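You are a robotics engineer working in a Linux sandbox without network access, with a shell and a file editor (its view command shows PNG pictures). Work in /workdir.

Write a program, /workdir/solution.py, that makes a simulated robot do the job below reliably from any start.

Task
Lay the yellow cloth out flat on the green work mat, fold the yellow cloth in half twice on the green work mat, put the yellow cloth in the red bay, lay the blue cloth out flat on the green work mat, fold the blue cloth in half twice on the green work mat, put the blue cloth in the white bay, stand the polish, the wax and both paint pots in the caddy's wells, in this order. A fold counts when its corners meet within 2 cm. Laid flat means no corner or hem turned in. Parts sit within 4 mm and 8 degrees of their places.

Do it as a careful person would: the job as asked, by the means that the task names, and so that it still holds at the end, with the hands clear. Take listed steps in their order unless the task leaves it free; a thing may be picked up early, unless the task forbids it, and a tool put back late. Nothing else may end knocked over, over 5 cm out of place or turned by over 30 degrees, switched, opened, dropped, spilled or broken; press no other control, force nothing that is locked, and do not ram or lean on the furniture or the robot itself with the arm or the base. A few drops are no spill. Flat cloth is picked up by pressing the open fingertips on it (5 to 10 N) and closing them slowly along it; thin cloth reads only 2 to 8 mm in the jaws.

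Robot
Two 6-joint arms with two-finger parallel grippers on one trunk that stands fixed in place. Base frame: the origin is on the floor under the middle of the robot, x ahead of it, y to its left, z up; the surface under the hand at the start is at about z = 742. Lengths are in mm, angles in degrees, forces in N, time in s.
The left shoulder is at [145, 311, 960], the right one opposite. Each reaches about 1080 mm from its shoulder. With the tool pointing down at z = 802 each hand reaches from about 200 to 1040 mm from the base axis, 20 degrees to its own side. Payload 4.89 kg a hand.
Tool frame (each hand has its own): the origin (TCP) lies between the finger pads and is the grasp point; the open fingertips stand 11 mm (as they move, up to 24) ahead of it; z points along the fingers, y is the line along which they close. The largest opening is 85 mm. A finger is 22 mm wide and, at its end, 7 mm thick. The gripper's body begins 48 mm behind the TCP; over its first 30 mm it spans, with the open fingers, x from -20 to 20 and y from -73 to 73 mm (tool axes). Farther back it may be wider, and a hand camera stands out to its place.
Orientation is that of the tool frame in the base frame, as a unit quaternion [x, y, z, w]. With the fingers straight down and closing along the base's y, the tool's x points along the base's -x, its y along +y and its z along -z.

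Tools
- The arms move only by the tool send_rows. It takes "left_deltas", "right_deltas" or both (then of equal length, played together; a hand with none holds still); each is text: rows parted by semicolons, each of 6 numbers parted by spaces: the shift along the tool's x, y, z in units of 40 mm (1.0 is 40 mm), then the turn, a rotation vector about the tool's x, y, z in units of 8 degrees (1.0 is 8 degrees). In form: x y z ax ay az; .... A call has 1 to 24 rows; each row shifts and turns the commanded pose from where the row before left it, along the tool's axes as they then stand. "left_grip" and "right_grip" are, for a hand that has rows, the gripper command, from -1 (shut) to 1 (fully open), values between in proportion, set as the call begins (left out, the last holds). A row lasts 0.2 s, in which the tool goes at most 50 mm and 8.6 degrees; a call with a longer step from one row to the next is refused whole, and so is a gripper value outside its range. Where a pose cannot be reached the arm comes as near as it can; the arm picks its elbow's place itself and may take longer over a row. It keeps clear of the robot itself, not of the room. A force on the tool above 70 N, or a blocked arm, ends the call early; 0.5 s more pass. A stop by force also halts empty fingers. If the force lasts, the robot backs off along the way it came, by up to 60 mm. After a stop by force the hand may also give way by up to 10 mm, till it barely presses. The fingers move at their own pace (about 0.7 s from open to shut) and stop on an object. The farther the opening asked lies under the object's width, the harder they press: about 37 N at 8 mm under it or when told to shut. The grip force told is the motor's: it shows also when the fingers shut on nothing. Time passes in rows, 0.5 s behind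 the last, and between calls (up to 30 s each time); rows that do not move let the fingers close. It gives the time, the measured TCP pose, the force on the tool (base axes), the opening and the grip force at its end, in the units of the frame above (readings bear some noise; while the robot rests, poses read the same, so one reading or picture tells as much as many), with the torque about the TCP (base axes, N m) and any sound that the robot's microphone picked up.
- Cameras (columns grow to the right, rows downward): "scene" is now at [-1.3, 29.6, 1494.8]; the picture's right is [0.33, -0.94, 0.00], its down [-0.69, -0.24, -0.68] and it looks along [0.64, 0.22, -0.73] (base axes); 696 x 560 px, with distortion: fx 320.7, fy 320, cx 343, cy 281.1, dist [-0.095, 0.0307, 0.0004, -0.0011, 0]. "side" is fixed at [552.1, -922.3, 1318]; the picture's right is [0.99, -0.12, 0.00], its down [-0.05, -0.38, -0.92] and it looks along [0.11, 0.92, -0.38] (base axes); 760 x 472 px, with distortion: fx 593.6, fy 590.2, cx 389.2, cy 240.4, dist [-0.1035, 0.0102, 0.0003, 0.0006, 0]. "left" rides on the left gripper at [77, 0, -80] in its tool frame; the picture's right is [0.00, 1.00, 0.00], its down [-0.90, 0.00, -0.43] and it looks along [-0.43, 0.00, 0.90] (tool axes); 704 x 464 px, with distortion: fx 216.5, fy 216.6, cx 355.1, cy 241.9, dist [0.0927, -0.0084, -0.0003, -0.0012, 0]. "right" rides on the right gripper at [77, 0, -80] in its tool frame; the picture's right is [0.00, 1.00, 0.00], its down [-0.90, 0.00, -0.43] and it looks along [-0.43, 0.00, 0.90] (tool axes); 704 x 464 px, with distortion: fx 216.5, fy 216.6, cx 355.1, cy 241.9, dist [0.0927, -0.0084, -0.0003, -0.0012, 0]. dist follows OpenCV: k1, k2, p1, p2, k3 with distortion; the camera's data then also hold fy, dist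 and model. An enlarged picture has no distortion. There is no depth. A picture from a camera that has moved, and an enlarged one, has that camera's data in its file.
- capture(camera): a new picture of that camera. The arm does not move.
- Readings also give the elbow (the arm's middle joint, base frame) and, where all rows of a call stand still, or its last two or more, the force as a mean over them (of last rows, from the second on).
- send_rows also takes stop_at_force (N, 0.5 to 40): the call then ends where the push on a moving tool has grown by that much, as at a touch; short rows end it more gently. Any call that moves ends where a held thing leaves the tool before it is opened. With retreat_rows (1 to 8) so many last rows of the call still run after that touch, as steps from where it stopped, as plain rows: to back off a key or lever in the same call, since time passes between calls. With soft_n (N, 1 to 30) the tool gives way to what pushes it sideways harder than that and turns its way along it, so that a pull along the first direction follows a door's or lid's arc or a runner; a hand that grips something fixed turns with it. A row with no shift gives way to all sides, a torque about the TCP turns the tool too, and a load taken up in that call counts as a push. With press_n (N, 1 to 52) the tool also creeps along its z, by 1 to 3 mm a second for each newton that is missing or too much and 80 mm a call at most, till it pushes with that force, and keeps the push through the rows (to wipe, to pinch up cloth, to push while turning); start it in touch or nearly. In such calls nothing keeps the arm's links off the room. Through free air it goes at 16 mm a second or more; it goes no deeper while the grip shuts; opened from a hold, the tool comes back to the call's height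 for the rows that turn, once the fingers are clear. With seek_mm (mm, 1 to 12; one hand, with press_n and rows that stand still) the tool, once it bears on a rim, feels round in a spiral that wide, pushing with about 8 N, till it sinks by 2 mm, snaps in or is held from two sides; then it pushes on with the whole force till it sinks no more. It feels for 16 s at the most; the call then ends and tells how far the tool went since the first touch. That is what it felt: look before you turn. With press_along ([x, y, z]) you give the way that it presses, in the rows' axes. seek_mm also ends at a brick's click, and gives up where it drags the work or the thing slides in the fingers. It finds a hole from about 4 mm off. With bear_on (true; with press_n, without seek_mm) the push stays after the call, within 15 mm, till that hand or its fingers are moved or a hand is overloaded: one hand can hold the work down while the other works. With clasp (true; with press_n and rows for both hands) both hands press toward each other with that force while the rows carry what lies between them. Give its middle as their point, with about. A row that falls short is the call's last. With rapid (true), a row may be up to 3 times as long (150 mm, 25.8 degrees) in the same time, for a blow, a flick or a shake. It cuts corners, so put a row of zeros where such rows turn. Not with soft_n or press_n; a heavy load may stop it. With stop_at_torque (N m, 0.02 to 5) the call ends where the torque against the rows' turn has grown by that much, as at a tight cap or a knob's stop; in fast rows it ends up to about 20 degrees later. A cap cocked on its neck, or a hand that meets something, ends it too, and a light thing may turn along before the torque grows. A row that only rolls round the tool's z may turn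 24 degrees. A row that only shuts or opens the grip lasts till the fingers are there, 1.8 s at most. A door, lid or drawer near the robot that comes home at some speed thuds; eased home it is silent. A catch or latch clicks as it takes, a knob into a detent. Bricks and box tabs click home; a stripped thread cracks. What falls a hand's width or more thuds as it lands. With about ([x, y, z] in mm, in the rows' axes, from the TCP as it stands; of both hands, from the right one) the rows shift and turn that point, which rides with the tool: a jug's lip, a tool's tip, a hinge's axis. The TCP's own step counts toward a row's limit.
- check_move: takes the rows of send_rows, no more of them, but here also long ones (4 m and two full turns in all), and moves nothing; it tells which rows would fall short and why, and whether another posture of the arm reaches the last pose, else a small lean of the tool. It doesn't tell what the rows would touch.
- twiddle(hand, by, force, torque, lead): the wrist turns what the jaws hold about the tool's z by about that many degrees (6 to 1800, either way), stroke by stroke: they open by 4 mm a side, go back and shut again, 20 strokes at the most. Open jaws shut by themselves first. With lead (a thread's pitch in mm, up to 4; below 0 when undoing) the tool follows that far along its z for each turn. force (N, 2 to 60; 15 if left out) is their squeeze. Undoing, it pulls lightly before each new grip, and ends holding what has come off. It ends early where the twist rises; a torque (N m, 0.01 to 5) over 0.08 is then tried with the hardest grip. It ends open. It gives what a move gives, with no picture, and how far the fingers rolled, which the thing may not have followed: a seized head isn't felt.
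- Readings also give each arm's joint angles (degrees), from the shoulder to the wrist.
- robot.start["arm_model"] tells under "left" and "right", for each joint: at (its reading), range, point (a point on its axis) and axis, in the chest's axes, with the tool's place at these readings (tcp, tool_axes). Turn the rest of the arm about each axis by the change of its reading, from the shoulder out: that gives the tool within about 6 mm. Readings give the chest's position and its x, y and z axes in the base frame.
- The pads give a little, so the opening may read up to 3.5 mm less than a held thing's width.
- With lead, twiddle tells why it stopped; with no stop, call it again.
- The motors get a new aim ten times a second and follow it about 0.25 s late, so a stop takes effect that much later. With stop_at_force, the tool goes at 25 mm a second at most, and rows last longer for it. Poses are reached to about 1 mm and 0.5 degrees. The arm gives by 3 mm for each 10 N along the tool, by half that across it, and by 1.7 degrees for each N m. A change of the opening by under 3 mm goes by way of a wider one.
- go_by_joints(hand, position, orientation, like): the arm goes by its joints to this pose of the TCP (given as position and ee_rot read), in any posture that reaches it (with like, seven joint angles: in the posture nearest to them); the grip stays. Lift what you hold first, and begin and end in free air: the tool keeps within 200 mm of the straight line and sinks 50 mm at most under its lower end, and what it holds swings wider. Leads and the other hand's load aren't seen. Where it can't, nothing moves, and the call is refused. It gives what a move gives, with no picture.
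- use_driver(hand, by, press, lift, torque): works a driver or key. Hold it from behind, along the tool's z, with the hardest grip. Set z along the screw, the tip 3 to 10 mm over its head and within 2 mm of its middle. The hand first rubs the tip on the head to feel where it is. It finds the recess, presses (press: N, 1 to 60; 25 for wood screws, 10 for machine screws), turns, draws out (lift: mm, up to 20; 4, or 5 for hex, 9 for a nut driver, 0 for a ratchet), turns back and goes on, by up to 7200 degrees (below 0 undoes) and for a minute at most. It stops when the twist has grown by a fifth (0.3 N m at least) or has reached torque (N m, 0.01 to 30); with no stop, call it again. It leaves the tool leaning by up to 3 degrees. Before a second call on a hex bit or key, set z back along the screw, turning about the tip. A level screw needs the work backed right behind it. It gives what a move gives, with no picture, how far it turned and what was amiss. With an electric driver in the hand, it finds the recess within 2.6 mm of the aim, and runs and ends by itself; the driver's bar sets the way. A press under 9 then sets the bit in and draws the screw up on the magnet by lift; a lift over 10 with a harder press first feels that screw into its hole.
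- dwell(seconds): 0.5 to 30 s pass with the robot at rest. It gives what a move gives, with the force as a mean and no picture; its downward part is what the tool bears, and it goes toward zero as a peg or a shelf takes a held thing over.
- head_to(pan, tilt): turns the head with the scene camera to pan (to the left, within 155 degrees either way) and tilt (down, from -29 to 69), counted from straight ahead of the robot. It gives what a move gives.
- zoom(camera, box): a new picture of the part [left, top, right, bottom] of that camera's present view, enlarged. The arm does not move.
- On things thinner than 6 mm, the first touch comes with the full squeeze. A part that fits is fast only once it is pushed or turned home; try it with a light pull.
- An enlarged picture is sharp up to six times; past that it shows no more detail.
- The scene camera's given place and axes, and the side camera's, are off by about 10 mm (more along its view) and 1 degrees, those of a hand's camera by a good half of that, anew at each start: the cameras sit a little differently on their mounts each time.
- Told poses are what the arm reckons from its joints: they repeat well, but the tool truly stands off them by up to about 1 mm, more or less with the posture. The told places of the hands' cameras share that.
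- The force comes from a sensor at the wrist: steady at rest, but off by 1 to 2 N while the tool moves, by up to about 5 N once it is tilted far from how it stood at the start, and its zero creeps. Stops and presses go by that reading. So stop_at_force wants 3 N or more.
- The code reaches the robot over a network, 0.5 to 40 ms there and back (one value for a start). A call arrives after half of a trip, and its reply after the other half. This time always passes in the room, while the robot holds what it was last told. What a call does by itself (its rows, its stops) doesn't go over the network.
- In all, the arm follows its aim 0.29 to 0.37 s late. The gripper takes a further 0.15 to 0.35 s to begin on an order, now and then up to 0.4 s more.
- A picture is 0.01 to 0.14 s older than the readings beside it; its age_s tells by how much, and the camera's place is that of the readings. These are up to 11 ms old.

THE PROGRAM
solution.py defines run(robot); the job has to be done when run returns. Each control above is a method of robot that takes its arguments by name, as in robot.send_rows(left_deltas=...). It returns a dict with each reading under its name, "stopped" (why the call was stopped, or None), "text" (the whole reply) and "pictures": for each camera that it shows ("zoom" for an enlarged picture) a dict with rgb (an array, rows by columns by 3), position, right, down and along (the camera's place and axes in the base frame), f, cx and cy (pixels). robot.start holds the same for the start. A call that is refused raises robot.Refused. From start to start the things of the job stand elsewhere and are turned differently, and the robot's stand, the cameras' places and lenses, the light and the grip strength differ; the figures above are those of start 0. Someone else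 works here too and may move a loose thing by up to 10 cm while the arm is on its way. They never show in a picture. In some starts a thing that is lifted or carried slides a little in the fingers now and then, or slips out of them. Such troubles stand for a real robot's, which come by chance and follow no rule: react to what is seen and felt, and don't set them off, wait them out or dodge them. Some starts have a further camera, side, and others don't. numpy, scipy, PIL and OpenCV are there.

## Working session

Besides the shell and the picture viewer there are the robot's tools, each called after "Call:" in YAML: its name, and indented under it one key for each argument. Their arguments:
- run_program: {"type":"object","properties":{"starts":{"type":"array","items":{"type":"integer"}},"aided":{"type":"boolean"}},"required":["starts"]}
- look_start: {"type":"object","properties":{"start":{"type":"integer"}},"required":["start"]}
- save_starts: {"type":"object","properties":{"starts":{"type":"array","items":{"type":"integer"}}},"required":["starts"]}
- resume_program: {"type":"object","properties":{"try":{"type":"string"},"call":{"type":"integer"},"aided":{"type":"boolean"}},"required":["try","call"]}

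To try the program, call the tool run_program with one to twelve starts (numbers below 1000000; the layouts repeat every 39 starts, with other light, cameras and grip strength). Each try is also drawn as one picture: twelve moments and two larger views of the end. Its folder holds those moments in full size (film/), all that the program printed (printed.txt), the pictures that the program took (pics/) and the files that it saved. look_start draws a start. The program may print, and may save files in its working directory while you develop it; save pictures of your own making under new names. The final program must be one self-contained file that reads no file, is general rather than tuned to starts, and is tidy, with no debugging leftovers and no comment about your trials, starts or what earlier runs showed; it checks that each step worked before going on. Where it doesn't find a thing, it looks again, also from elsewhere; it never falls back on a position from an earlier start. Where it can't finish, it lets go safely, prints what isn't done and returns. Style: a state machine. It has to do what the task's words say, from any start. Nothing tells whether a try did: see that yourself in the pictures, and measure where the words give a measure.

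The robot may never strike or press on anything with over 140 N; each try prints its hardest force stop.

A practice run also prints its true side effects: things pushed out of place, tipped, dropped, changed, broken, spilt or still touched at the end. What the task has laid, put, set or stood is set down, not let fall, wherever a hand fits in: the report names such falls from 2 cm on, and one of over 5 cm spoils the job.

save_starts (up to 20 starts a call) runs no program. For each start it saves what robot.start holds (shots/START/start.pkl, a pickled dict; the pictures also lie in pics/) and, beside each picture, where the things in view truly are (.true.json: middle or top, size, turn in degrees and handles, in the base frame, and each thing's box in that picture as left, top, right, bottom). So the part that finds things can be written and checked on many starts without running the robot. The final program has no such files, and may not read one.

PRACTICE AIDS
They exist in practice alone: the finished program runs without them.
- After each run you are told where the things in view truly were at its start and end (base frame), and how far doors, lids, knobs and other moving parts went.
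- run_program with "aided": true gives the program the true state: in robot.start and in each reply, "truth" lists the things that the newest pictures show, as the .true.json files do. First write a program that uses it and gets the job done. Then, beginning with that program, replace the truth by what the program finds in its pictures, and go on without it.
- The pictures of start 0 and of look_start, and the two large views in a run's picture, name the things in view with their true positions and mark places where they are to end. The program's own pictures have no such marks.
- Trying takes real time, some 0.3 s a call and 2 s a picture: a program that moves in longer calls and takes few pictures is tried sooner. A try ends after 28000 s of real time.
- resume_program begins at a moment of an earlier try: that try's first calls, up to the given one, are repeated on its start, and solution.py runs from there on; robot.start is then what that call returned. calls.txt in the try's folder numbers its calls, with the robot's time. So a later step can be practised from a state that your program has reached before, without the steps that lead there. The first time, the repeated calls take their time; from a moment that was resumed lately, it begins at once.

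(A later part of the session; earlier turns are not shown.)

View /tmp/m.png

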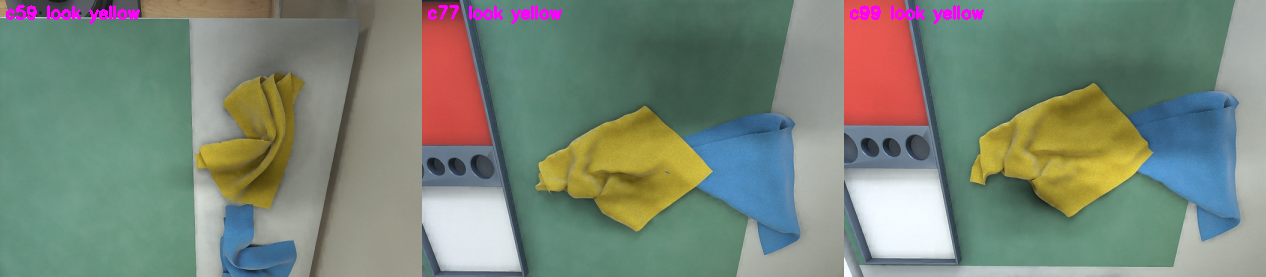

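```bash
cd /workdir; wc -l src/*.py dev/main.py dev/dbg.py; cat src/a_core.py
```

```text
  347 src/a_core.py
  111 src/b_survey.py
  101 src/c_things.py
  101 src/d_outline.py
  262 src/e_bench.py
  483 src/f_cloth.py
  228 src/g_job.py
    2 dev/main.py
   74 dev/dbg.py
 1709 total
import itertools
from collections import Counter, namedtuple
from contextlib import suppress

import cv2
import numpy as np
from scipy.ndimage import gaussian_filter1d, maximum_filter1d
from scipy.optimize import least_squares
from scipy.spatial.transform import Rotation

LEFT, RIGHT = "left", "right"
HANDS = (LEFT, RIGHT)
MAT_Z = 742.0
MAT_HALF = np.array([227.0, 309.0])
WALL_OFFSET = 545.0             # from the mat's middle to the wall on its left
TIP = 24.0                      # the shut fingertips' lead over the TCP
CLEAR = 115.0                   # fingertips so high pass over all that stands on the table
SQUARE = np.array([[-1.0, -1.0], [1.0, -1.0], [1.0, 1.0], [-1.0, 1.0]])


# ---------------------------------------------------------------- geometry

def norm(v):
    return float(np.linalg.norm(v))


def unit(v):
    return np.asarray(v, float) / max(norm(v), 1e-9)


def bearing(v):
    return float(np.degrees(np.arctan2(v[1], v[0])))


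def heading(degrees):
    return np.array([np.cos(np.radians(degrees)), np.sin(np.radians(degrees))])


def across(v):
    """The plane vector turned by a quarter turn to the left."""
    return np.array([-v[1], v[0]])


def wrap(degrees, period=360.0):
    return (degrees + period / 2) % period - period / 2


def turned(points, degrees):
    x = heading(degrees)
    return np.asarray(points, float) @ np.array([x, across(x)])


def gap_to_segment(points, a, b):
    points = np.asarray(points, float)
    share = np.clip((points - a) @ (b - a) / max(norm(b - a) ** 2, 1e-9), 0, 1)
    return np.linalg.norm(points - a - share[..., None] * (b - a), axis=-1)


def at_height(points, height):
    """Plane points as points in space, so high over the mat."""
    points = np.asarray(points, float)
    z = np.broadcast_to(MAT_Z + height, points.shape[:-1])
    return np.concatenate([points, z[..., None]], axis=-1)


def pose(xy, height, yaw=0.0, pitch=0.0, roll=0.0):
    """A hand's pose: the place of the shut fingertips, their height over the mat, and angles.

    At yaw 0 the fingers close along y and the camera is on the robot's side. Pitch swings the
    fingertips forward about the closing line, roll swings them to the left along it.
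    """
    return np.array([xy[0], xy[1], height, yaw, pitch, roll], float)


def raised(p, by):
    return p + np.array([0, 0, by, 0, 0, 0])


def shifted(p, by):
    return p + np.array([by[0], by[1], 0, 0, 0, 0])


RIGHT_REST = pose([400, -400], 200, 60)
DOWNWARD = np.diag([-1.0, 1.0, -1.0])
HAND_BALLS = np.array([[0, 0, 8, 25], [0, 0, -30, 48], [0, 0, -70, 62], [0, 0, -130, 48], [0, 0, -185, 50],
                       [0, 0, -242, 65], [77, 0, -80, 35]], float)      # in the tool's axes, with radius


def tool_frame(p):
    """The TCP and the tool's axes for a pose."""
    axes = Rotation.from_euler("ZYX", [p[3], -p[4], p[5]], degrees=True).as_matrix() @ DOWNWARD
    return at_height(p[:2], p[2]) - TIP * axes[:, 2], axes


def tilted(p, lean):
    """The pose with the fingertips swung toward a plane direction, by its length in degrees."""
    turn = Rotation.from_rotvec([lean[1], -lean[0], 0], degrees=True).as_matrix()
    yaw, nod, roll = Rotation.from_matrix(turn @ tool_frame(p)[1] @ DOWNWARD).as_euler("ZYX", degrees=True)
    return pose(p, p[2], p[3] + wrap(yaw - p[3]), -nod, roll)


def heel(p):
    """How far the lowest edge of the shut fingertips lies under their middle."""
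    return np.abs(tool_frame(p)[1][2, :2]) @ [11, 7]


def arm_shape(hand, p):
    """The arm's azimuth, its stretch from shoulder to wrist, and the wrist housing's outer and inner end."""
    side = 1 if hand == LEFT else -1
    shoulder = np.array([60.0, 420.0 * side, 960.0])
    tcp, axes = tool_frame(p)
    wrist = tcp - 242 * axes[:, 2] - shoulder
    azimuth = bearing(wrist) + side * np.degrees(np.arcsin(134 / max(norm(wrist[:2]), 134)))
    lateral = np.append(heading(azimuth + 90), 0)
    housing = wrist + 134 * side * lateral - 100 * unit(np.cross(axes[:, 2], lateral))
    return azimuth, norm(housing), shoulder + housing, shoulder + housing - 134 * side * lateral


def hand_gap(poses):
    """The room between the two hands, each taken as a chain of balls."""
    chains = []
    for hand, p in poses.items():
        tcp, axes = tool_frame(p)
        chains.append(np.vstack([tcp + HAND_BALLS[:, :3] @ axes.T, *arm_shape(hand, p)[2:]]))
    radii = np.append(HAND_BALLS[:, 3], [65, 55])
    return (np.linalg.norm(chains[0][:, None] - chains[1], axis=-1) - radii[:, None] - radii).min()


# ---------------------------------------------------------------- the arms

class Setback(Exception):
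    """A step did not come off; the job goes on from a fresh look."""


class Slipped(Setback):
    """What a hand held has left it."""


class Arms:
    """Moves the hands through poses and keeps the newest readings."""

    def __init__(self, robot):
        self.robot = robot
        self.readings = dict(robot.start)
        self.aims = {hand: self.pose(hand) for hand in HANDS}
        self.wall_y = np.inf

    def width(self, hand):
        return self.readings[hand + "_width"]

    def force(self, hand):
        """The force on the hand; as a mean, where the last call ended at rest."""
        return np.array(self.readings.get(hand + "_mean force", self.readings[hand + "_wrist_force"]), float)

    def pose(self, hand):
        axes = Rotation.from_quat(self.readings[hand + "_ee_rot"]).as_matrix()
        tips = np.array(self.readings[hand + "_position"]) + TIP * axes[:, 2]
        yaw, nod, roll = Rotation.from_matrix(axes @ DOWNWARD).as_euler("ZYX", degrees=True)
        p = pose(tips, tips[2] - MAT_Z, yaw, -nod, roll)
        azimuth = arm_shape(hand, p)[0]
        p[3] = azimuth + wrap(yaw - azimuth)
        return p

    def reaches(self, hand, p, spare=0):
        """Whether the arm gets to the pose, with wrist, fingers and camera clear of the wall."""
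        azimuth, stretch, housing, _ = arm_shape(hand, p)
        tcp, axes = tool_frame(p)
        outermost = max(housing[1] + 75, (tcp + axes @ [90, 0, -90])[1] + 40,
                        (tcp - 242 * axes[:, 2])[1] + 70, tcp[1] + 80)
        untwisted = np.cross(axes[:, 2], np.append(heading(azimuth - 90), 0))
        twist = p[3] - azimuth + wrap(bearing(untwisted @ axes) - p[3] + azimuth)
        return 150 < stretch < 805 - spare and abs(twist) < 170 and outermost < self.wall_y

    def leaned(self, hand, p, spare=0):
        """The pose, with the tool leaning as far from or toward the arm's base as reach needs."""
        radial = np.r_[0, 0, 0, 0, heading(arm_shape(hand, p)[0] - p[3])]
        for lean in sorted(range(-44, 45, 4), key=abs):
            if self.reaches(hand, p + lean * radial, spare):
                return p + lean * radial
        return self.leaned(hand, p, spare - 10) if spare > 0 else None

    def pitched(self, hand, poses, most=32):
        """The poses with the least common pitch that brings them all within reach."""
        for pitch in sorted(range(-most, most + 1, 4), key=abs):
            tried = [p + [0, 0, 0, 0, pitch, 0] for p in poses]
            if all(self.reaches(hand, p) for p in tried):
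                return tried
        return None

    def follow(self, stations, step=45.0, opening=None, rest=1, **options):
        """Takes the hands through stations ({hand: pose}, optionally with its own "step").

        Returns why the robot stopped early, if that was asked for; other stops are setbacks.
        """
        hands = [h for h in HANDS if any(h in station for station in stations)]
        tracks = {h: [self.aims[h]] for h in hands}
        turn = 25.5 if options.get("rapid") else 8.4
        for station in stations:
            ends = {h: (tracks[h][-1], station.get(h, tracks[h][-1])) for h in hands}
            count = max(max(norm(b[:3] - a[:3]) / station.get("step", step),
                            np.abs(b[3:] - a[3:]).sum() / turn) for a, b in ends.values())
            for h, (a, b) in ends.items():
                tracks[h].extend(np.linspace(a, b, int(np.ceil(count)) + 1)[1:])
        tracks = {h: track + [track[-1]] * rest for h, track in tracks.items()}
        for first in range(0, len(tracks[hands[0]]) - 1, 24):
            why = self._send({h: track[first:first + 25] for h, track in tracks.items()}, opening, options)
            if why and "as was asked" in why:
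                return why
            if why:
                raise (Slipped if "left the tool" in why else Setback)(why)
        return None

    def move(self, hand, *poses, **options):
        return self.follow([{hand: p} for p in poses], **options)

    def travel(self, goals, opening=None, rest=1):
        """Takes hands up, over the things on the table and down to their goals ({hand: pose})."""
        def aloft(hand, p):
            high = raised(p, max(CLEAR - p[2], 0))
            leaned = self.leaned(hand, high)
            return high if leaned is None else leaned

        self.follow([{h: aloft(h, self.aims[h]) for h in goals},
                     {h: aloft(h, p) for h, p in goals.items()}, goals], opening=opening, rest=rest)

    def stay(self, hands, rows=1, opening=None, **options):
        """Holds still, while the fingers move or the tool presses."""
        return self.follow([{h: self.aims[h] for h in hands}], opening=opening, rest=rows, **options)

    def withdraw(self, hands, opening=30.0):
        """Opens the fingers, draws them back along themselves and lifts them."""
        self.stay(hands, 3, opening=opening)
        back = {h: self.aims[h] - np.r_[tool_frame(self.aims[h])[1][:, 2] * 30, 0, 0, 0] for h in hands}
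        self.follow([back, {h: raised(p, 25) for h, p in back.items()}], step=15, rest=0)

    def feel(self, hand, goal, step, force):
        """Moves till the goal or a touch that a second try confirms; tells whether it touched."""
        touch = None
        while self.move(hand, goal, step=step, stop_at_force=force):
            if touch is not None and norm(self.pose(hand)[:3] - goal[:3]) > norm(touch - goal[:3]) - 1.5:
                return True
            touch = self.pose(hand)[:3]
        return False

    @staticmethod
    def _deltas(tracks):
        texts = {}
        for hand, track in tracks.items():
            frames = [tool_frame(p) for p in track]
            rows = [np.r_[axes.T @ (to - tcp) / 40,
                          Rotation.from_matrix(axes.T @ to_axes).as_rotvec(degrees=True) / 8]
                    for (tcp, axes), (to, to_axes) in zip(frames, frames[1:])]
            texts[hand + "_deltas"] = "; ".join(" ".join(f"{v:.4f}" for v in row) for row in rows)
        return texts

    def _send(self, tracks, opening, options):
        call = {**self._deltas(tracks), **options}
        if opening is not None:
            call.update({hand + "_grip": float(np.clip(opening / 42.5 - 1, -1, 1)) for hand in tracks})
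        reply = self.robot.send_rows(**call)
        self.readings = reply
        self.aims.update({hand: track[-1] for hand, track in tracks.items()})
        short = max(norm(self.pose(hand)[:3] - self.aims[hand][:3]) for hand in tracks)
        for hand in HANDS:
            reached = self.pose(hand)
            if hand in tracks and not reply["stopped"] and norm(reached - self.aims[hand]) > 7: DBG('   SHORT', hand, self.aims[hand], reached - self.aims[hand])
            if reply["stopped"] or norm(reached - self.aims[hand]) > 3.5 + 0.6 * norm(self.force(hand)):
                self.aims[hand] = reached
        return reply["stopped"] or ("an arm fell short of its aim" if short > 20 else None)


# ---------------------------------------------------------------- pictures

class View:
    """A picture with its camera; mount corrects the told place and axes (mm, degrees)."""

    def __init__(self, picture, mount=np.zeros(6)):
        self.picture = picture
        told = np.column_stack([picture["right"], picture["down"], picture["along"]])
        self.place = np.asarray(picture["position"]) + told @ mount[:3]
        self.axes = told @ Rotation.from_rotvec(mount[3:], degrees=True).as_matrix()
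        self.focal = np.array([picture["f"], picture.get("fy", picture["f"])])
        self.centre = np.array([picture["cx"], picture["cy"]])
        self.dist = np.asarray(picture.get("dist", np.zeros(5)), float)
        self.rgb = np.ascontiguousarray(picture["rgb"])
        self.size = np.array(self.rgb.shape[1::-1])

    def _distort(self, ideal):
        k1, k2, p1, p2, k3 = self.dist
        x, y = ideal[..., 0], ideal[..., 1]
        r2 = np.minimum(x * x + y * y, 5.0)
        gain = 1 + r2 * (k1 + r2 * (k2 + r2 * k3))
        return np.stack([x * gain + 2 * p1 * x * y + p2 * (r2 + 2 * x * x),
                         y * gain + 2 * p2 * x * y + p1 * (r2 + 2 * y * y)], axis=-1)

    def pixels(self, points):
        local = (np.asarray(points, float) - self.place) @ self.axes
        ideal = np.clip(local[..., :2] / np.maximum(local[..., 2:], 1e-3), -20, 20)
        return self._distort(ideal) * self.focal + self.centre

    def ground(self, pixels, height=0.0):
        """Where the pixels' rays meet the level so high over the mat."""
        seen = (np.asarray(pixels, float) - self.centre) / self.focal
        ideal = seen.copy()
        for _ in range(12 if self.dist.any() else 0):
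            ideal += 0.8 * (seen - self._distort(ideal))
        rays = ideal @ self.axes[:, :2].T + self.axes[:, 2]
        drop = np.minimum(rays[..., 2:], -1e-3)
        return self.place[:2] + rays[..., :2] * (MAT_Z + height - self.place[2]) / drop

    def shows(self, points):
        """Which of the points lie within the picture."""
        uv = self.pixels(points)
        return ((uv > 2) & (uv < self.size - 3)).all(axis=-1)

    def sample(self, points, image=None, outside=0):
        """The picture's values (or those of an image like it) at a 2-D array of points."""
        uv = self.pixels(points).astype(np.float32)
        return cv2.remap(self.rgb if image is None else image, uv[..., 0], uv[..., 1],
                         cv2.INTER_LINEAR, borderValue=outside)


class Eye:
    """The left hand's camera."""

    def __init__(self, arms):
        self.arms = arms
        self.mount = np.zeros(6)
        self.lens = arms.robot.capture(camera=LEFT)["pictures"][LEFT]
        tcp, axes = tool_frame(arms.pose(LEFT))
        self.seat = {name: axes.T @ self.lens[name] for name in ("right", "down", "along")}
        self.offset = axes.T @ (self.lens["position"] - tcp)

    def whole(self):
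        return View(self.arms.robot.capture(camera=LEFT)["pictures"][LEFT], self.mount)

    def enlarged(self, centre, half, height=0.0):
        """An enlarged picture of the level square round the centre."""
        tcp, axes = tool_frame(self.arms.pose(LEFT))
        camera = {**self.lens, **{name: axes @ v for name, v in self.seat.items()},
                  "position": tcp + axes @ self.offset}
        view = View(camera, self.mount)
        pixels = view.pixels(at_height(centre + half * SQUARE, height))
        low = np.clip(pixels.min(axis=0), 0, view.size - 40)
        high = np.clip(pixels.max(axis=0), low + 40, view.size)
        reply = self.arms.robot.zoom(camera=LEFT, box=[int(v) for v in (*low, *high)])
        return View(reply["pictures"]["zoom"], self.mount)
```

```bash
cd /workdir; cat src/f_cloth.py
```

```text
# ---------------------------------------------------------------- handling a cloth

LANE_Y = 80.0                   # the middle of the strip of the mat on which cloths are laid
HEAPS = {"yellow": (-60, 340), "blue": (140, 340)}      # where to look first, in the mat's frame
OUTWARD = {LEFT: 1, RIGHT: -1}
PINCH = 30.0                    # the fingers' opening before a pinch
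SPLAY = {LEFT: 15.0, RIGHT: 25.0}

# Ways to lay what hangs from the hands: advance, height, and the fingertips' trailing lean.
# The last two are swings, a row to each point: they throw the hem out, so that it lands flat.
TRAIL_WAY = ((0, 370, 0), (30, 330, 0), (110, 285, 0), (210, 200, 0), (340, 50, -15), (370, 20, -15))
SPREAD_WAY = ((265, 285, 0), (155, 290, 0), (45, 282, 0), (155, 225, 0), (180, 95, -8), (245, 42, -15),
              (285, 26, -15), (305, 18, -15))
FOLD_WAY = ((160, 168, 0), (135, 170, 0), (30, 170, 0), (108, 90, 15), (128, 30, 30), (165, 20, 30), (180, 12, 30))
OVERHANG = 21.0                 # so far cloth juts out over a rim without drooping
FLAT_TILT = 48.0                # the hand's lean as it takes cloth from the side
TAIL = 60.0                     # a trailed square follows the hand like a point so far behind it
WRIST_NEAR = 312.0              # a wrist nearer than this meets the trunk


def placed(hold, frame, height, lean=(0, 0)):
    """The poses of hands that stand as the hold ({hand: pose}) says within a frame."""
    return {h: tilted(pose(frame.at(p[:2]), height, p[3] + frame.yaw, *p[4:]), lean) for h, p in hold.items()}


def laying(hold, start, direction, way):
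    """The stations that lay a hanging cloth from a start frame on, along a direction in that frame."""
    ahead, stations = turned(direction, start.yaw), []
    for advance, height, lean in way:
        place = start.centre + advance * ahead
        if ahead[0] < -0.7:
            lean = min(lean, np.degrees((place[0] - WRIST_NEAR) / 266))
        stations.append(placed(hold, Frame(place, start.yaw), height, -lean * ahead))
    return stations


def abreast(span):
    """The hold of two hands side by side, leaning apart where they are close."""
    return {h: pose([0, side * span / 2], 0, -90 * side, SPLAY[h] * ramp(span, 205, 130)) for h, side in OUTWARD.items()}


class Cloth:
    """Spreads, folds and puts away the cloth of one colour."""

    def __init__(self, bench, colour):
        self.bench, self.arms, self.colour = bench, bench.arms, colour
        self.outline = self.view = None
        self.centre = None              # where it should lie
        self.held_at = []               # where the hands last let go of it
        self.sense = 0                  # the sense in which it was just spread
        self.folded = False             # whether a fold has brought its corners to the far side
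        self.touch_ups = Counter()      # what was tried since it was last laid
        self.lifts = self.near_misses = self.folds = 0
        self.random = np.random.default_rng(0)

    def trace(self, centre, half, level):
        """Takes the outline of the cloth, as lying on that level, from where the camera is."""
        SPY[0].tag = 'look ' + self.colour  # DBG
        self.view = self.bench.eye.enlarged(centre, half)
        SPY[0].tag = ''  # DBG
        rim = cloth_rim(self.view, self.colour, centre, half + 100, self.bench.caddy, level)
        self.outline = None if rim is None else Outline(rim)
        return self.outline

    def look(self, centre, half, height, level=2.0):
        """Takes the outline from above, with the hands clear of the cloth."""
        poses = [pose(centre + [45, 0], h) for h in range(height, height - 101, -20)]
        above = next((p for p in poses if self.arms.reaches(LEFT, p)), None)
        above = self.bench.vantage(poses[-1][:2], poses[-1][2]) if above is None else above
        self.arms.travel({LEFT: above, RIGHT: self.bench.aside()}, 85)
        return self.trace(centre, half, level)

    def find(self):
        """Looks for the cloth where it should lie, else elsewhere; and again, if it is off the picture's middle."""
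        places = list(self.bench.mat.at([HEAPS[self.colour], (0, LANE_Y + 20), (-160, 100), (0, -150)]))
        for centre in places if self.centre is None else [self.centre] + places[1:] + places[:1]:
            for _ in range(3):
                if self.look(centre, 225, 330) is None:
                    break
                if np.abs(self.outline.rim - centre).max() < 185:
                    return self.outline
                offset = self.bench.mat.offsets((self.outline.rim.min(axis=0) + self.outline.rim.max(axis=0)) / 2)
                centre, last = self.bench.mat.at(np.clip(offset, [-200, -200], [150, 350])), centre
                if norm(centre - last) < 30:
                    return self.outline
        if self.outline is None:
            raise Setback(f"the {self.colour} cloth is not to be seen")
        return self.outline

    def carry(self, stations, spare=0, **options):
        """Takes the held cloth through stations, with the tools leaning where reach needs it."""
        hands = [h for h in HANDS if h in stations[0]]
        for station, hand in itertools.product(stations, hands):
            leaned = self.arms.leaned(hand, station[hand], spare)
            station[hand] = station[hand] if leaned is None else leaned
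        self.check_hold(hands)
        self.arms.follow(stations, **options)
        self.check_hold(hands)

    def swing(self, stations):
        self.carry(stations[:1], 30, step=25, rest=2)
        t = self.arms.readings['time_s']  # DBG
        self.carry(stations[1:], 30, step=145, rapid=True)
        DBG('   swing', round(self.arms.readings['time_s'] - t - 0.2 * len(stations), 2))

    def check_hold(self, hands):
        if min(self.arms.width(h) for h in hands) < 1.0:
            raise Slipped(f"the {self.colour} cloth is not in the fingers")

    def press(self, grips, force):
        """Sets the fingertips on the cloth and lowers them till they push with that force.

        An arm that is drawn in is stiff, and pushes less.
        """
        arms = self.arms
        touch = {h: raised(p, 2 + heel(p)) for h, p in grips.items()}
        wanted = {h: np.interp(arm_shape(h, p)[1], [300, 500], [0.7 * force, force]) for h, p in grips.items()}
        arms.follow([{h: raised(p, 9) for h, p in touch.items()}], step=20, rest=4)
        free = {h: arms.force(h)[2] for h in grips}
        arms.follow([touch], step=3, stop_at_force=8, rest=3)
        for _ in range(10):
            lack = {h: wanted[h] - arms.force(h)[2] + free[h] for h in grips if arms.aims[h][2] > touch[h][2] - 9}
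            lack = {h: newtons for h, newtons in lack.items() if not -3 < newtons < 1}
            if not lack:
                return
            arms.follow([{h: raised(arms.aims[h], -np.clip(newtons / 3.5, -1, 2.5)) for h, newtons in lack.items()}],
                        rest=3)

    def pinch(self, grips, opening=PINCH):
        """Presses the open fingertips on the cloth under them and closes them along it."""
        arms = self.arms
        for force, least in ((5.5, 1.35), (8.0, 1.0)):
            self.press(grips, force)
            arms.stay(list(grips), opening=0)
            DBG('   shut', *[(h[0], round(arm_shape(h, p)[1]), round(p[4]), round(arms.pose(h)[2], 1), arms.force(h)[2], arms.width(h)) for h, p in grips.items()])
            grips = {h: p for h, p in grips.items() if arms.width(h) < least}
            if not grips:
                return
            arms.follow([{h: raised(p, 25) for h, p in grips.items()}], step=8, opening=opening, rest=0)
        raise Setback("the fingers missed the cloth")

    def pick_up(self, grips, destination):
        """Pinches the cloth in order to lay it anew."""
        self.lifts += 1
        self.arms.travel({h: raised(p, 55) for h, p in grips.items()}, PINCH, rest=0)
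        self.pinch(grips)
        self.centre, self.held_at, self.sense, self.folded, self.touch_ups = destination, [], 0, False, Counter()

    def grip_at(self, hand, vertex, side, facing):
        """What speaks against pinching at a vertex, along its hem on one side (1 or -1), and the pose for it.

        A pinch leaves a crease. Along a hem that does no harm; across a corner it turns the corner in.
        """
        square, choices = ramp(vertex.angle, 50, 80), []
        place = vertex.place + (34 - 7 * square) * turned(vertex.inward, -16 * side * square)
        yaw = facing + wrap(bearing(vertex.inward) + side * (15 + 30 * square) - facing, 180)
        for turn in range(-20, 21, 10) if self.bench.room_at(place) else ():
            ends = self.arms.pitched(hand, [pose(place, self.bench.level(place) + h, yaw + turn) for h in (0, 60)])
            if ends is not None:
                ahead = np.clip(ends[0][4], -8, 8) * heading(yaw + turn)
                choices.append(((turn / 25) ** 2 + (ends[0][4] / 50) ** 2,
                                shifted(ends[0], ahead * (ahead @ vertex.inward > 0))))
        return min(choices, key=lambda choice: choice[0], default=(np.inf, None))

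    def promise(self, vertex):
        """How likely a vertex is to be one of the cloth's own corners."""
        x, y = self.outline.frame.offsets(vertex.place)
        return vertex.corner + self.folded * (0.6 * np.sign(x) + 0.3 * np.sign(y))

    def choose_point(self):
        """The best grip for the left hand alone (at a likely corner, else anywhere), and its vertex."""
        outline, choices = self.outline, []
        spots = list(outline.vertices)
        for place in outline.rim[::40]:
            inward = unit(outline.frame.centre - place)
            spots += [Vertex(0, place + depth * inward, inward, 0, -0.55 - depth / 100) for depth in (0, 35)]
        for spot, side in itertools.product(spots, (1, -1)):
            cost, grip = self.grip_at(LEFT, spot, side, 0)
            if grip is not None and outline.depth(grip[:2]) > 5:
                choices.append((self.promise(spot) - cost + self.random.normal(0, 0.1), grip, spot))
        if not choices:
            raise Setback(f"the {self.colour} cloth is out of reach")
        return max(choices, key=lambda choice: choice[0])[1:]

    def trail(self, grip, vertex):
        """Lifts the cloth by one point till it hangs, and trails it out across the mat."""
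        mat = self.bench.mat
        start = Frame(mat.at([-30, 330]), mat.yaw + 7)
        hold = {LEFT: pose([0, 0], 0, np.clip(wrap(grip[3] + 90 - bearing(vertex.inward)), -135, 135))}
        self.pick_up({LEFT: grip}, start.at([0, -225]))
        self.carry([{LEFT: pose(grip[:2] + share * (start.centre - grip[:2]), height, grip[3]), "step": step}
                    for share, height, step in ((0.1, 120, 25), (0.6, 370, 35))], rest=0)
        self.carry(laying(hold, start, [0, -1], TRAIL_WAY), step=22)
        self.arms.withdraw([LEFT])

    def choose_pair(self):
        """The best grips for both hands, at best at the ends of a hem that hung free, and the sense to lay in.

        The sense is 1 away from the robot and -1 toward it; the cloth keeps its upper side up.
        """
        outline, choices = self.outline, []
        for right, left in itertools.permutations(outline.vertices, 2):
            span, turn = norm(left.place - right.place), wrap(bearing(left.place - right.place) - 90)
            if span < 150 or not -80 < turn < 100:
                continue
            costs, grips = zip(*(self.grip_at(h, v, np.copysign(1, across(v.inward) @ heading(facing)), facing)
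                                 for h, v, facing in ((LEFT, left, turn - 90), (RIGHT, right, turn + 90))))
            hem = ramp(outline.waviness(left, right), 25, 10) * ramp(abs(span - 240), 45, 20)
            again = sum(norm(v.place - place) < 55 for v in (left, right) for place in self.held_at)
            merit = ((self.promise(left) + self.promise(right)) * (1 + 0.5 * hem) + hem + min(span, 260) / 200
                     - 2 * left.corner * right.corner * ramp(span, 265, 285) - 0.5 * again ** 2
                     - sum(costs) - (turn / 150) ** 2 + self.random.normal(0, 0.1))
            if np.isfinite(merit) and hand_gap(dict(zip(HANDS, grips))) > 20:
                sense = -np.copysign(1, (left.inward + right.inward) @ heading(turn))
                choices.append((merit, dict(zip(HANDS, grips)), sense))
        return max(choices, key=lambda choice: choice[0])[1:] if choices else None

    def spread(self, grips, sense):
        """Lifts the cloth by two points, draws it out between them and lays it on the mat."""
        mat = self.bench.mat
        line = grips[LEFT][:2] - grips[RIGHT][:2]
        middle, span, turn = grips[RIGHT][:2] + line / 2, norm(line) - 4, wrap(bearing(line) - 90 - mat.yaw)
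        farthest = min(np.clip(790 - mat.centre[0], 140, 205), self.bench.free_depth() - 45)
        nearest = max(WRIST_NEAR + 45 - mat.centre[0], -230)
        start = Frame(mat.at([nearest if sense > 0 else farthest, LANE_Y]), mat.yaw)
        aloft, stations = placed(abreast(span), start, 0), []
        for share, height in ((0, 40), (0.1, 120), (0.25, 200), (0.5, 265), (0.75, 280), (1, 280)):
            frame = Frame(middle + share * (start.at([SPREAD_WAY[0][0] * sense, 0]) - middle), mat.yaw + (1 - share) * turn)
            stations.append({h: np.r_[p[:3], grips[h][3:] + share * (aloft[h][3:] - grips[h][3:])]
                             for h, p in placed(abreast(span), frame, height).items()} | {"step": 28})
        self.pick_up(grips, start.at([205 * sense, 0]))
        self.carry(stations, rest=3)
        if self.outline.open < 0.85:
            span = self.draw_out(span)
        self.swing(laying(abreast(span), start, [sense, 0], SPREAD_WAY))
        self.held_at, self.sense = [self.arms.aims[h][:2] for h in HANDS], sense
        self.arms.withdraw(HANDS)

    def draw_out(self, span):
        """Parts the hands till the cloth between them begins to pull; returns the span just short of that."""
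        arms = self.arms
        line = unit(arms.aims[LEFT][:2] - arms.aims[RIGHT][:2])
        ends = {h: shifted(arms.aims[h], OUTWARD[h] * line * max(300 - span, 1) / 2) for h in HANDS}

        def pull():
            return (arms.force(RIGHT) - arms.force(LEFT))[:2] @ line / 2

        slack = pull()
        for _ in range(8):
            if not arms.follow([ends], step=2, stop_at_force=2.5, rest=0):
                break
            arms.stay(HANDS, 3)
            DBG('   pull', round(norm(arms.pose(LEFT)[:2] - arms.pose(RIGHT)[:2])), pull() - slack)
            if pull() - slack > 0.8:
                break
        DBG('   drawn', round(span), round(norm(arms.pose(LEFT)[:2] - arms.pose(RIGHT)[:2])), pull() - slack, [arms.width(h) for h in HANDS])
        return norm(arms.pose(LEFT)[:2] - arms.pose(RIGHT)[:2]) - 7

    def touch(self, ways, force):
        """Sets the shut fingertips on the cloth where their ways ({hand: upright poses}) begin.

        Returns the ways with the lean that reach needs, and at the height that keeps the push.
        """
        def leanings(hand):
            outward = heading(arm_shape(hand, ways[hand][0])[0])
            for lean in sorted(range(-40, 41, 4), key=abs):
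                way = [tilted(p, lean * outward) for p in ways[hand]]
                if all(arms.reaches(hand, raised(p, up)) and self.bench.room_at(p[:2]) for p in way for up in (0, 40)):
                    yield way

        arms = self.arms
        tries = (dict(zip(ways, leaned)) for leaned in itertools.product(*map(leanings, ways)))
        leaning = next((tried for tried in tries if len(tried) == 1
                        or min(hand_gap(dict(zip(tried, both))) for both in zip(*tried.values())) > 12), None)
        if leaning is None:
            raise Setback(f"the {self.colour} cloth is out of reach")
        arms.travel({h: raised(way[0], 40) for h, way in leaning.items()}, 0, rest=0)
        self.press({h: way[0] for h, way in leaning.items()}, force)
        return {h: [raised(p, arms.aims[h][2] + heel(p) - heel(way[0])) for p in way] for h, way in leaning.items()}

    def stroke(self, ways):
        """Draws the cloth along the mat with the fingertips, by ways of equal length."""
        ways = self.touch(ways, 3.5)
        stations = [dict(zip(ways, both), step=7) for both in zip(*ways.values())]
        self.arms.follow(stations + [{h: raised(way[-1], 30) for h, way in ways.items()}], step=15, rest=0)

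    def slide(self, corners, shifts):
        """Slides two corners (the left hand's and the right hand's) by shifts ({hand: shift})."""
        starts = {h: pose(self.inside(corner), 0, -90 * OUTWARD[h]) for h, corner in zip(HANDS, corners)}
        self.stroke({h: [p, shifted(p, shifts[h])] for h, p in starts.items()})

    def glide(self, goal):
        """Slides the flat cloth as a whole toward a frame, by a quarter turn at most."""
        start = self.outline.frame
        half = np.clip(goal.yaw - start.yaw, -90, 90) / 2
        way = np.linspace([*start.centre, -half], [*goal.centre, half], int(abs(half) / 7) + 2)
        self.centre, self.sense = goal.centre, 0
        self.stroke({h: [pose([x, y] + side * 102 * heading(85 + turn), 0, turn - 60 * side) for x, y, turn in way]
                     for h, side in OUTWARD.items()})

    def home(self):
        """Where the cloth should lie to be folded."""
        mat = self.bench.mat
        return Frame(mat.at([np.clip(560 - mat.centre[0], -50, 40), LANE_Y]), mat.yaw)

    def brink(self):
        """Where the cloth should lie for its turned-in corner to jut out over the mat's left edge."""
        mat, gaps = self.bench.mat, self.outline.gaps
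        x = min(mat.offsets(self.home().centre)[0], 15)
        y = MAT_HALF[1] - SIDE / 2 ** 0.5 + 2 * max(gaps.max(), 16) + 20
        return Frame(mat.at([x, y]), mat.yaw + wrap(90 - bearing(SQUARE[gaps.argmax()])))

    def turn_out(self):
        """Draws the corner that juts out back onto the mat, under a fingertip that hovers just above the cloth.

        The mat's edge catches a tip that is turned under, and the finger one that is turned over.
        """
        arms, mat = self.arms, self.bench.mat
        x, y = mat.offsets(self.outline.corners[self.outline.gaps.argmax()])
        back = turned([0, MAT_HALF[1] - 36 - y], mat.yaw)
        pull = pose(mat.at([x, y - 290]), 0, 60)
        ways = self.touch({LEFT: [pose(mat.at([x, MAT_HALF[1] - 17]), 0, mat.yaw)],
                           RIGHT: [pull, shifted(pull, back)]}, 2.5)
        hover = np.r_[ways[LEFT][0][:2], arms.pose(LEFT)[2] + 1.0, ways[LEFT][0][3:]]
        start, end = (raised(p, -2) for p in ways[RIGHT])
        self.centre = self.outline.frame.centre + back
        for s in np.linspace(0, 1, 8) if SLOW else ():  # DBG
            arms.follow([{LEFT: hover, RIGHT: start + s * (end - start)}], step=4); TIPS(SPY[0], 'pull'); DBG('   pull', round(s * norm(back)), arms.pose(LEFT)[2], arms.force(LEFT), arms.force(RIGHT), max((list(np.r_[mat.offsets(c[:2])[::-1], c[2]].round()) for c in OC(SPY[0], self.colour))))  # DBG
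            if s == 1: start = end  # DBG
        arms.follow([{LEFT: hover, RIGHT: start}, {RIGHT: end, "step": 4},
                     {LEFT: raised(hover, 30), RIGHT: raised(end, 30)}], step=15, rest=0)

    def inside(self, corner):
        """A place just inside the corner of that number, and past its tip if that is turned in."""
        place, gap = self.outline.corners[corner], self.outline.gaps[corner]
        return place + (24 + 2.2 * gap * (gap > 7)) * unit(self.outline.corners.mean(axis=0) - place)

    def smooth(self):
        """Slides the cloth back by its trailing corners, which pulls out the pleat along the hem that was held."""
        back, corners = -60 * self.sense * heading(self.bench.mat.yaw), (3, 0) if self.sense > 0 else (2, 1)
        self.centre, self.sense = self.outline.frame.centre + back, 0
        self.slide(corners, dict.fromkeys(HANDS, back))

    def stretch(self):
        """Draws the ends of the shorter diagonal apart, which pulls out wrinkles."""
        corners = self.outline.corners
        left, right = min((2, 0), (3, 1), key=lambda ends: norm(corners[ends[0]] - corners[ends[1]]))
        diagonal = corners[left] - corners[right]
        lack = np.clip(1.45 * SIDE - norm(diagonal), 6, 50)
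        self.slide((left, right), {h: OUTWARD[h] * lack / 2 * unit(diagonal) for h in HANDS})

    def midline(self, first):
        """The rim's points in the middles of a side and of the opposite one."""
        corners = np.roll(self.outline.corners, -first, axis=0)
        ends = corners[:2].mean(axis=0), corners[2:].mean(axis=0)
        return [self.outline.crossing(end, ends[1] - ends[0]) for end in ends]

    def overweight(self, hand):
        """How much farther the cloth reaches to one side of the fingers than to the other."""
        view = View(self.arms.robot.capture(camera=hand)["pictures"][hand])
        p = self.arms.pose(hand)
        band = view.sample(at_height(Frame(p[:2], p[3]).at(grid([0, 0], (20, 150), 1.0)), 2), balanced(view.rgb))
        along = np.flatnonzero(colour_mask(band, self.colour, 0.7).sum(axis=0) > 8) - 150
        DBG('    along', hand[0], along[[0, -1]] if len(along) else None)
        return along[0] + along[-1] if len(along) else np.inf

    def fold_once(self):
        """Lifts the flat cloth by its middle line, so that it hangs folded, and lays it as a strip.

        The strip's right end juts out over the caddy's rim, where a finger can get under both
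        its layers. The right hand keeps hold of the fold there.
        """
        arms, caddy = self.arms, self.bench.caddy
        right, left = self.midline(0)
        frame = Frame((right + left) / 2, bearing(left - right) - 90)
        hold = {h: pose([0, OUTWARD[h] * (norm(left - right) / 2 - 12)], 0, -90) for h in HANDS}
        grips = {h: arms.pitched(h, [p, raised(p, FOLD_WAY[0][1])], 24) for h, p in placed(hold, frame, 0).items()}
        if any(ends is None or not self.bench.room_at(ends[0][:2]) for ends in grips.values()):
            raise Setback(f"the {self.colour} cloth lies out of reach for a fold")
        hems_x = max(78, WRIST_NEAR + 312 - caddy.centre[0])
        start = Frame(caddy.at([hems_x + 68, BAY_HALF - OVERHANG + norm(left - right) / 2]), caddy.yaw)
        way = laying(hold, start, [-1, 0], FOLD_WAY)
        for station in way:
            station[RIGHT][2] += np.interp(station[RIGHT][2], [12, 112], [CADDY_TOP + 4, 0])
        arms.travel({h: raised(ends[0], 14) for h, ends in grips.items()}, 36)
        before = np.array([self.overweight(h) for h in HANDS])
        if np.abs(before).max() > 30:
            raise Setback(f"the {self.colour} cloth is no longer where it was")
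        self.pinch({h: ends[0] for h, ends in grips.items()}, 36)
        after = np.array([self.overweight(h) for h in HANDS])
        DBG('   overweight', before, after - before)
        if np.abs(after - before).max() > 12:
            raise Setback(f"the fingers took the {self.colour} cloth off its middle")
        self.centre, self.folded = start.at([-110, 0]), True
        self.carry([{h: ends[1] for h, ends in grips.items()} | {"step": 16}], rest=0)
        self.swing(way)
        self.arms.withdraw([LEFT])
        held = way[-1][RIGHT]
        arms.move(RIGHT, tilted(pose(held, held[2], caddy.yaw - 90), 45 * heading(caddy.yaw)), rest=0)

    def look_at_strip(self):
        """The corners of the strip that the right hand holds: far right, far left and near left."""
        centre = self.arms.aims[RIGHT][:2] + [50, 115]
        self.arms.travel({LEFT: self.bench.vantage(centre + [110, 30], 220)}, 85)
        if self.trace(centre, 170, 4) is None:
            raise Setback(f"the {self.colour} cloth is not to be seen")
        corners = self.outline.corners[1:].copy()
        corners[0] = self.view.ground(self.view.pixels(at_height(corners[0], 4)), CADDY_TOP + 2)
        return corners

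    def grasp_flat(self, corner):
        """Takes the corner that juts out over the rim from the side; returns the hand's yaw for that."""
        arms, caddy = self.arms, self.bench.caddy
        x, y = caddy.offsets(corner) + [-15, 17]
        nail, ahead = caddy.at([max(x, 52), min(y, BAY_HALF - 6)]), heading(caddy.yaw + 90)
        for yaw in caddy.yaw + np.r_[15, -190:-211:-2]:
            pointing = heading(wrap(yaw, 180) + 90)
            grip = tilted(pose(nail + 14 * pointing, CADDY_FLOOR + 21, yaw), FLAT_TILT * pointing)
            ready = shifted(grip, -22 * ahead)
            if arms.reaches(LEFT, ready) and (yaw < -90 or arm_shape(LEFT, ready)[1] < 780):
                break
        else:
            raise Setback(f"the end of the {self.colour} cloth is out of reach")
        arms.move(LEFT, self.bench.vantage(nail + [40, 130], 170, max(yaw, -150)), rest=0)
        arms.follow([{LEFT: raised(ready, 45)}, {LEFT: ready, "step": 10}, {LEFT: grip, "step": 6},
                     {LEFT: raised(grip, 12), "step": 6}], opening=42)
        TIPS(SPY[0], 'in', LEFT, (235, 150, 475, 350))  # DBG
        arms.stay([LEFT], opening=0)
        DBG('   flat', round(yaw), round(x), round(y), arms.width(LEFT), round(hand_gap(arms.aims)))
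        return yaw

    def fold_twice(self, corners):
        """Turns the strip's right half over onto its left half, like a page."""
        arms, ahead = self.arms, heading(self.bench.caddy.yaw)
        yaw = self.grasp_flat(corners[0])
        end = bearing(corners[1] - corners[2])
        starts = {h: arms.aims[h][:2] for h in HANDS}
        goals = dict(zip(HANDS, Frame(corners[1], end).at([[-15, -15], [-114, -12]])))
        stations = []
        for angle in (18, 35, 50, 70, 90, 110, 130, 150, 165, 180):
            cos, sin = heading(angle)
            share, twist = (1 - cos) / 2, (1 - cos) * (-15 if yaw > -90 else 22)
            at = {h: pose(starts[h] + share * (goals[h] - starts[h]), 40 - 25 * share + 72 * sin) for h in HANDS}
            at[LEFT][3], at[RIGHT][3] = yaw + twist, bearing(ahead) - 90 + angle
            lean = (FLAT_TILT - 78 * share) * heading(wrap(yaw, 180) + twist + 90) - 10 * sin * ahead
            stations.append({LEFT: tilted(at[LEFT], lean), RIGHT: tilted(at[RIGHT], 45 * ahead), "step": 14})
        self.carry(stations, rest=2)
        arms.follow([{h: raised(arms.aims[h], 4) for h in HANDS}], opening=16, rest=0)
        self.arms.withdraw(HANDS, 16)

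    def put_away(self):
        """Takes the folded cloth by its last fold and trails it low over the rim into its bay."""
        bay, inward = self.bay(), across(unit(self.outline.corners[1] - self.outline.corners[0]))
        astride = pose(self.midline(0)[0] + 6 * inward, 0.8, bearing(inward) - 90, 0, 4.4)
        if not self.bench.room_at(astride[:2]):
            raise Setback(f"there is no room for the fingers at the {self.colour} cloth")
        self.arms.travel({LEFT: self.bench.vantage(self.bench.mat.at([-40, 230]), 200),
                          RIGHT: raised(astride, 30)}, 27, rest=0)
        self.pinch({RIGHT: astride}, 27)
        grip = self.arms.aims[RIGHT]
        tail = grip[:2] + TAIL * inward
        knots = np.array([tail, tail - 60 * inward, bay.at([0, 170]), bay.at([0, 110])])
        shares = np.linspace(0, 1, 11)[:, None]
        tails = shares ** [0, 1, 2, 3] * (1 - shares) ** [3, 2, 1, 0] * [1, 3, 3, 1] @ knots
        tails = np.vstack([tails, bay.at([[0, y] for y in np.linspace(90, TAIL - 51, 5)])])
        stations = []
        for tail, course in zip(tails[1:], np.gradient(tails, axis=0)[1:]):
            place = tail + TAIL * unit(course)
            height = min(50, 13 + 0.8 * norm(place - grip[:2]), 19 + 0.6 * norm(tail - tails[-1]))
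            tilt = min(35, np.degrees((place[0] - WRIST_NEAR) / 266) / max(-unit(course)[0], 0.01))
            stations.append({RIGHT: pose(place, height, bearing(-course) - 90, 0, tilt), "step": 12})
        stations[-1][RIGHT][5] = 28
        self.carry(stations)
        self.centre = bay.centre
        self.arms.withdraw([RIGHT], 22)

    def unevenness(self):
        return unevenness(self.view, self.outline.frame, np.maximum(self.outline.half - 20, 10))

    def bay(self):
        return Frame(self.bench.caddy.at(BAYS[self.colour]), self.bench.caddy.yaw)
```

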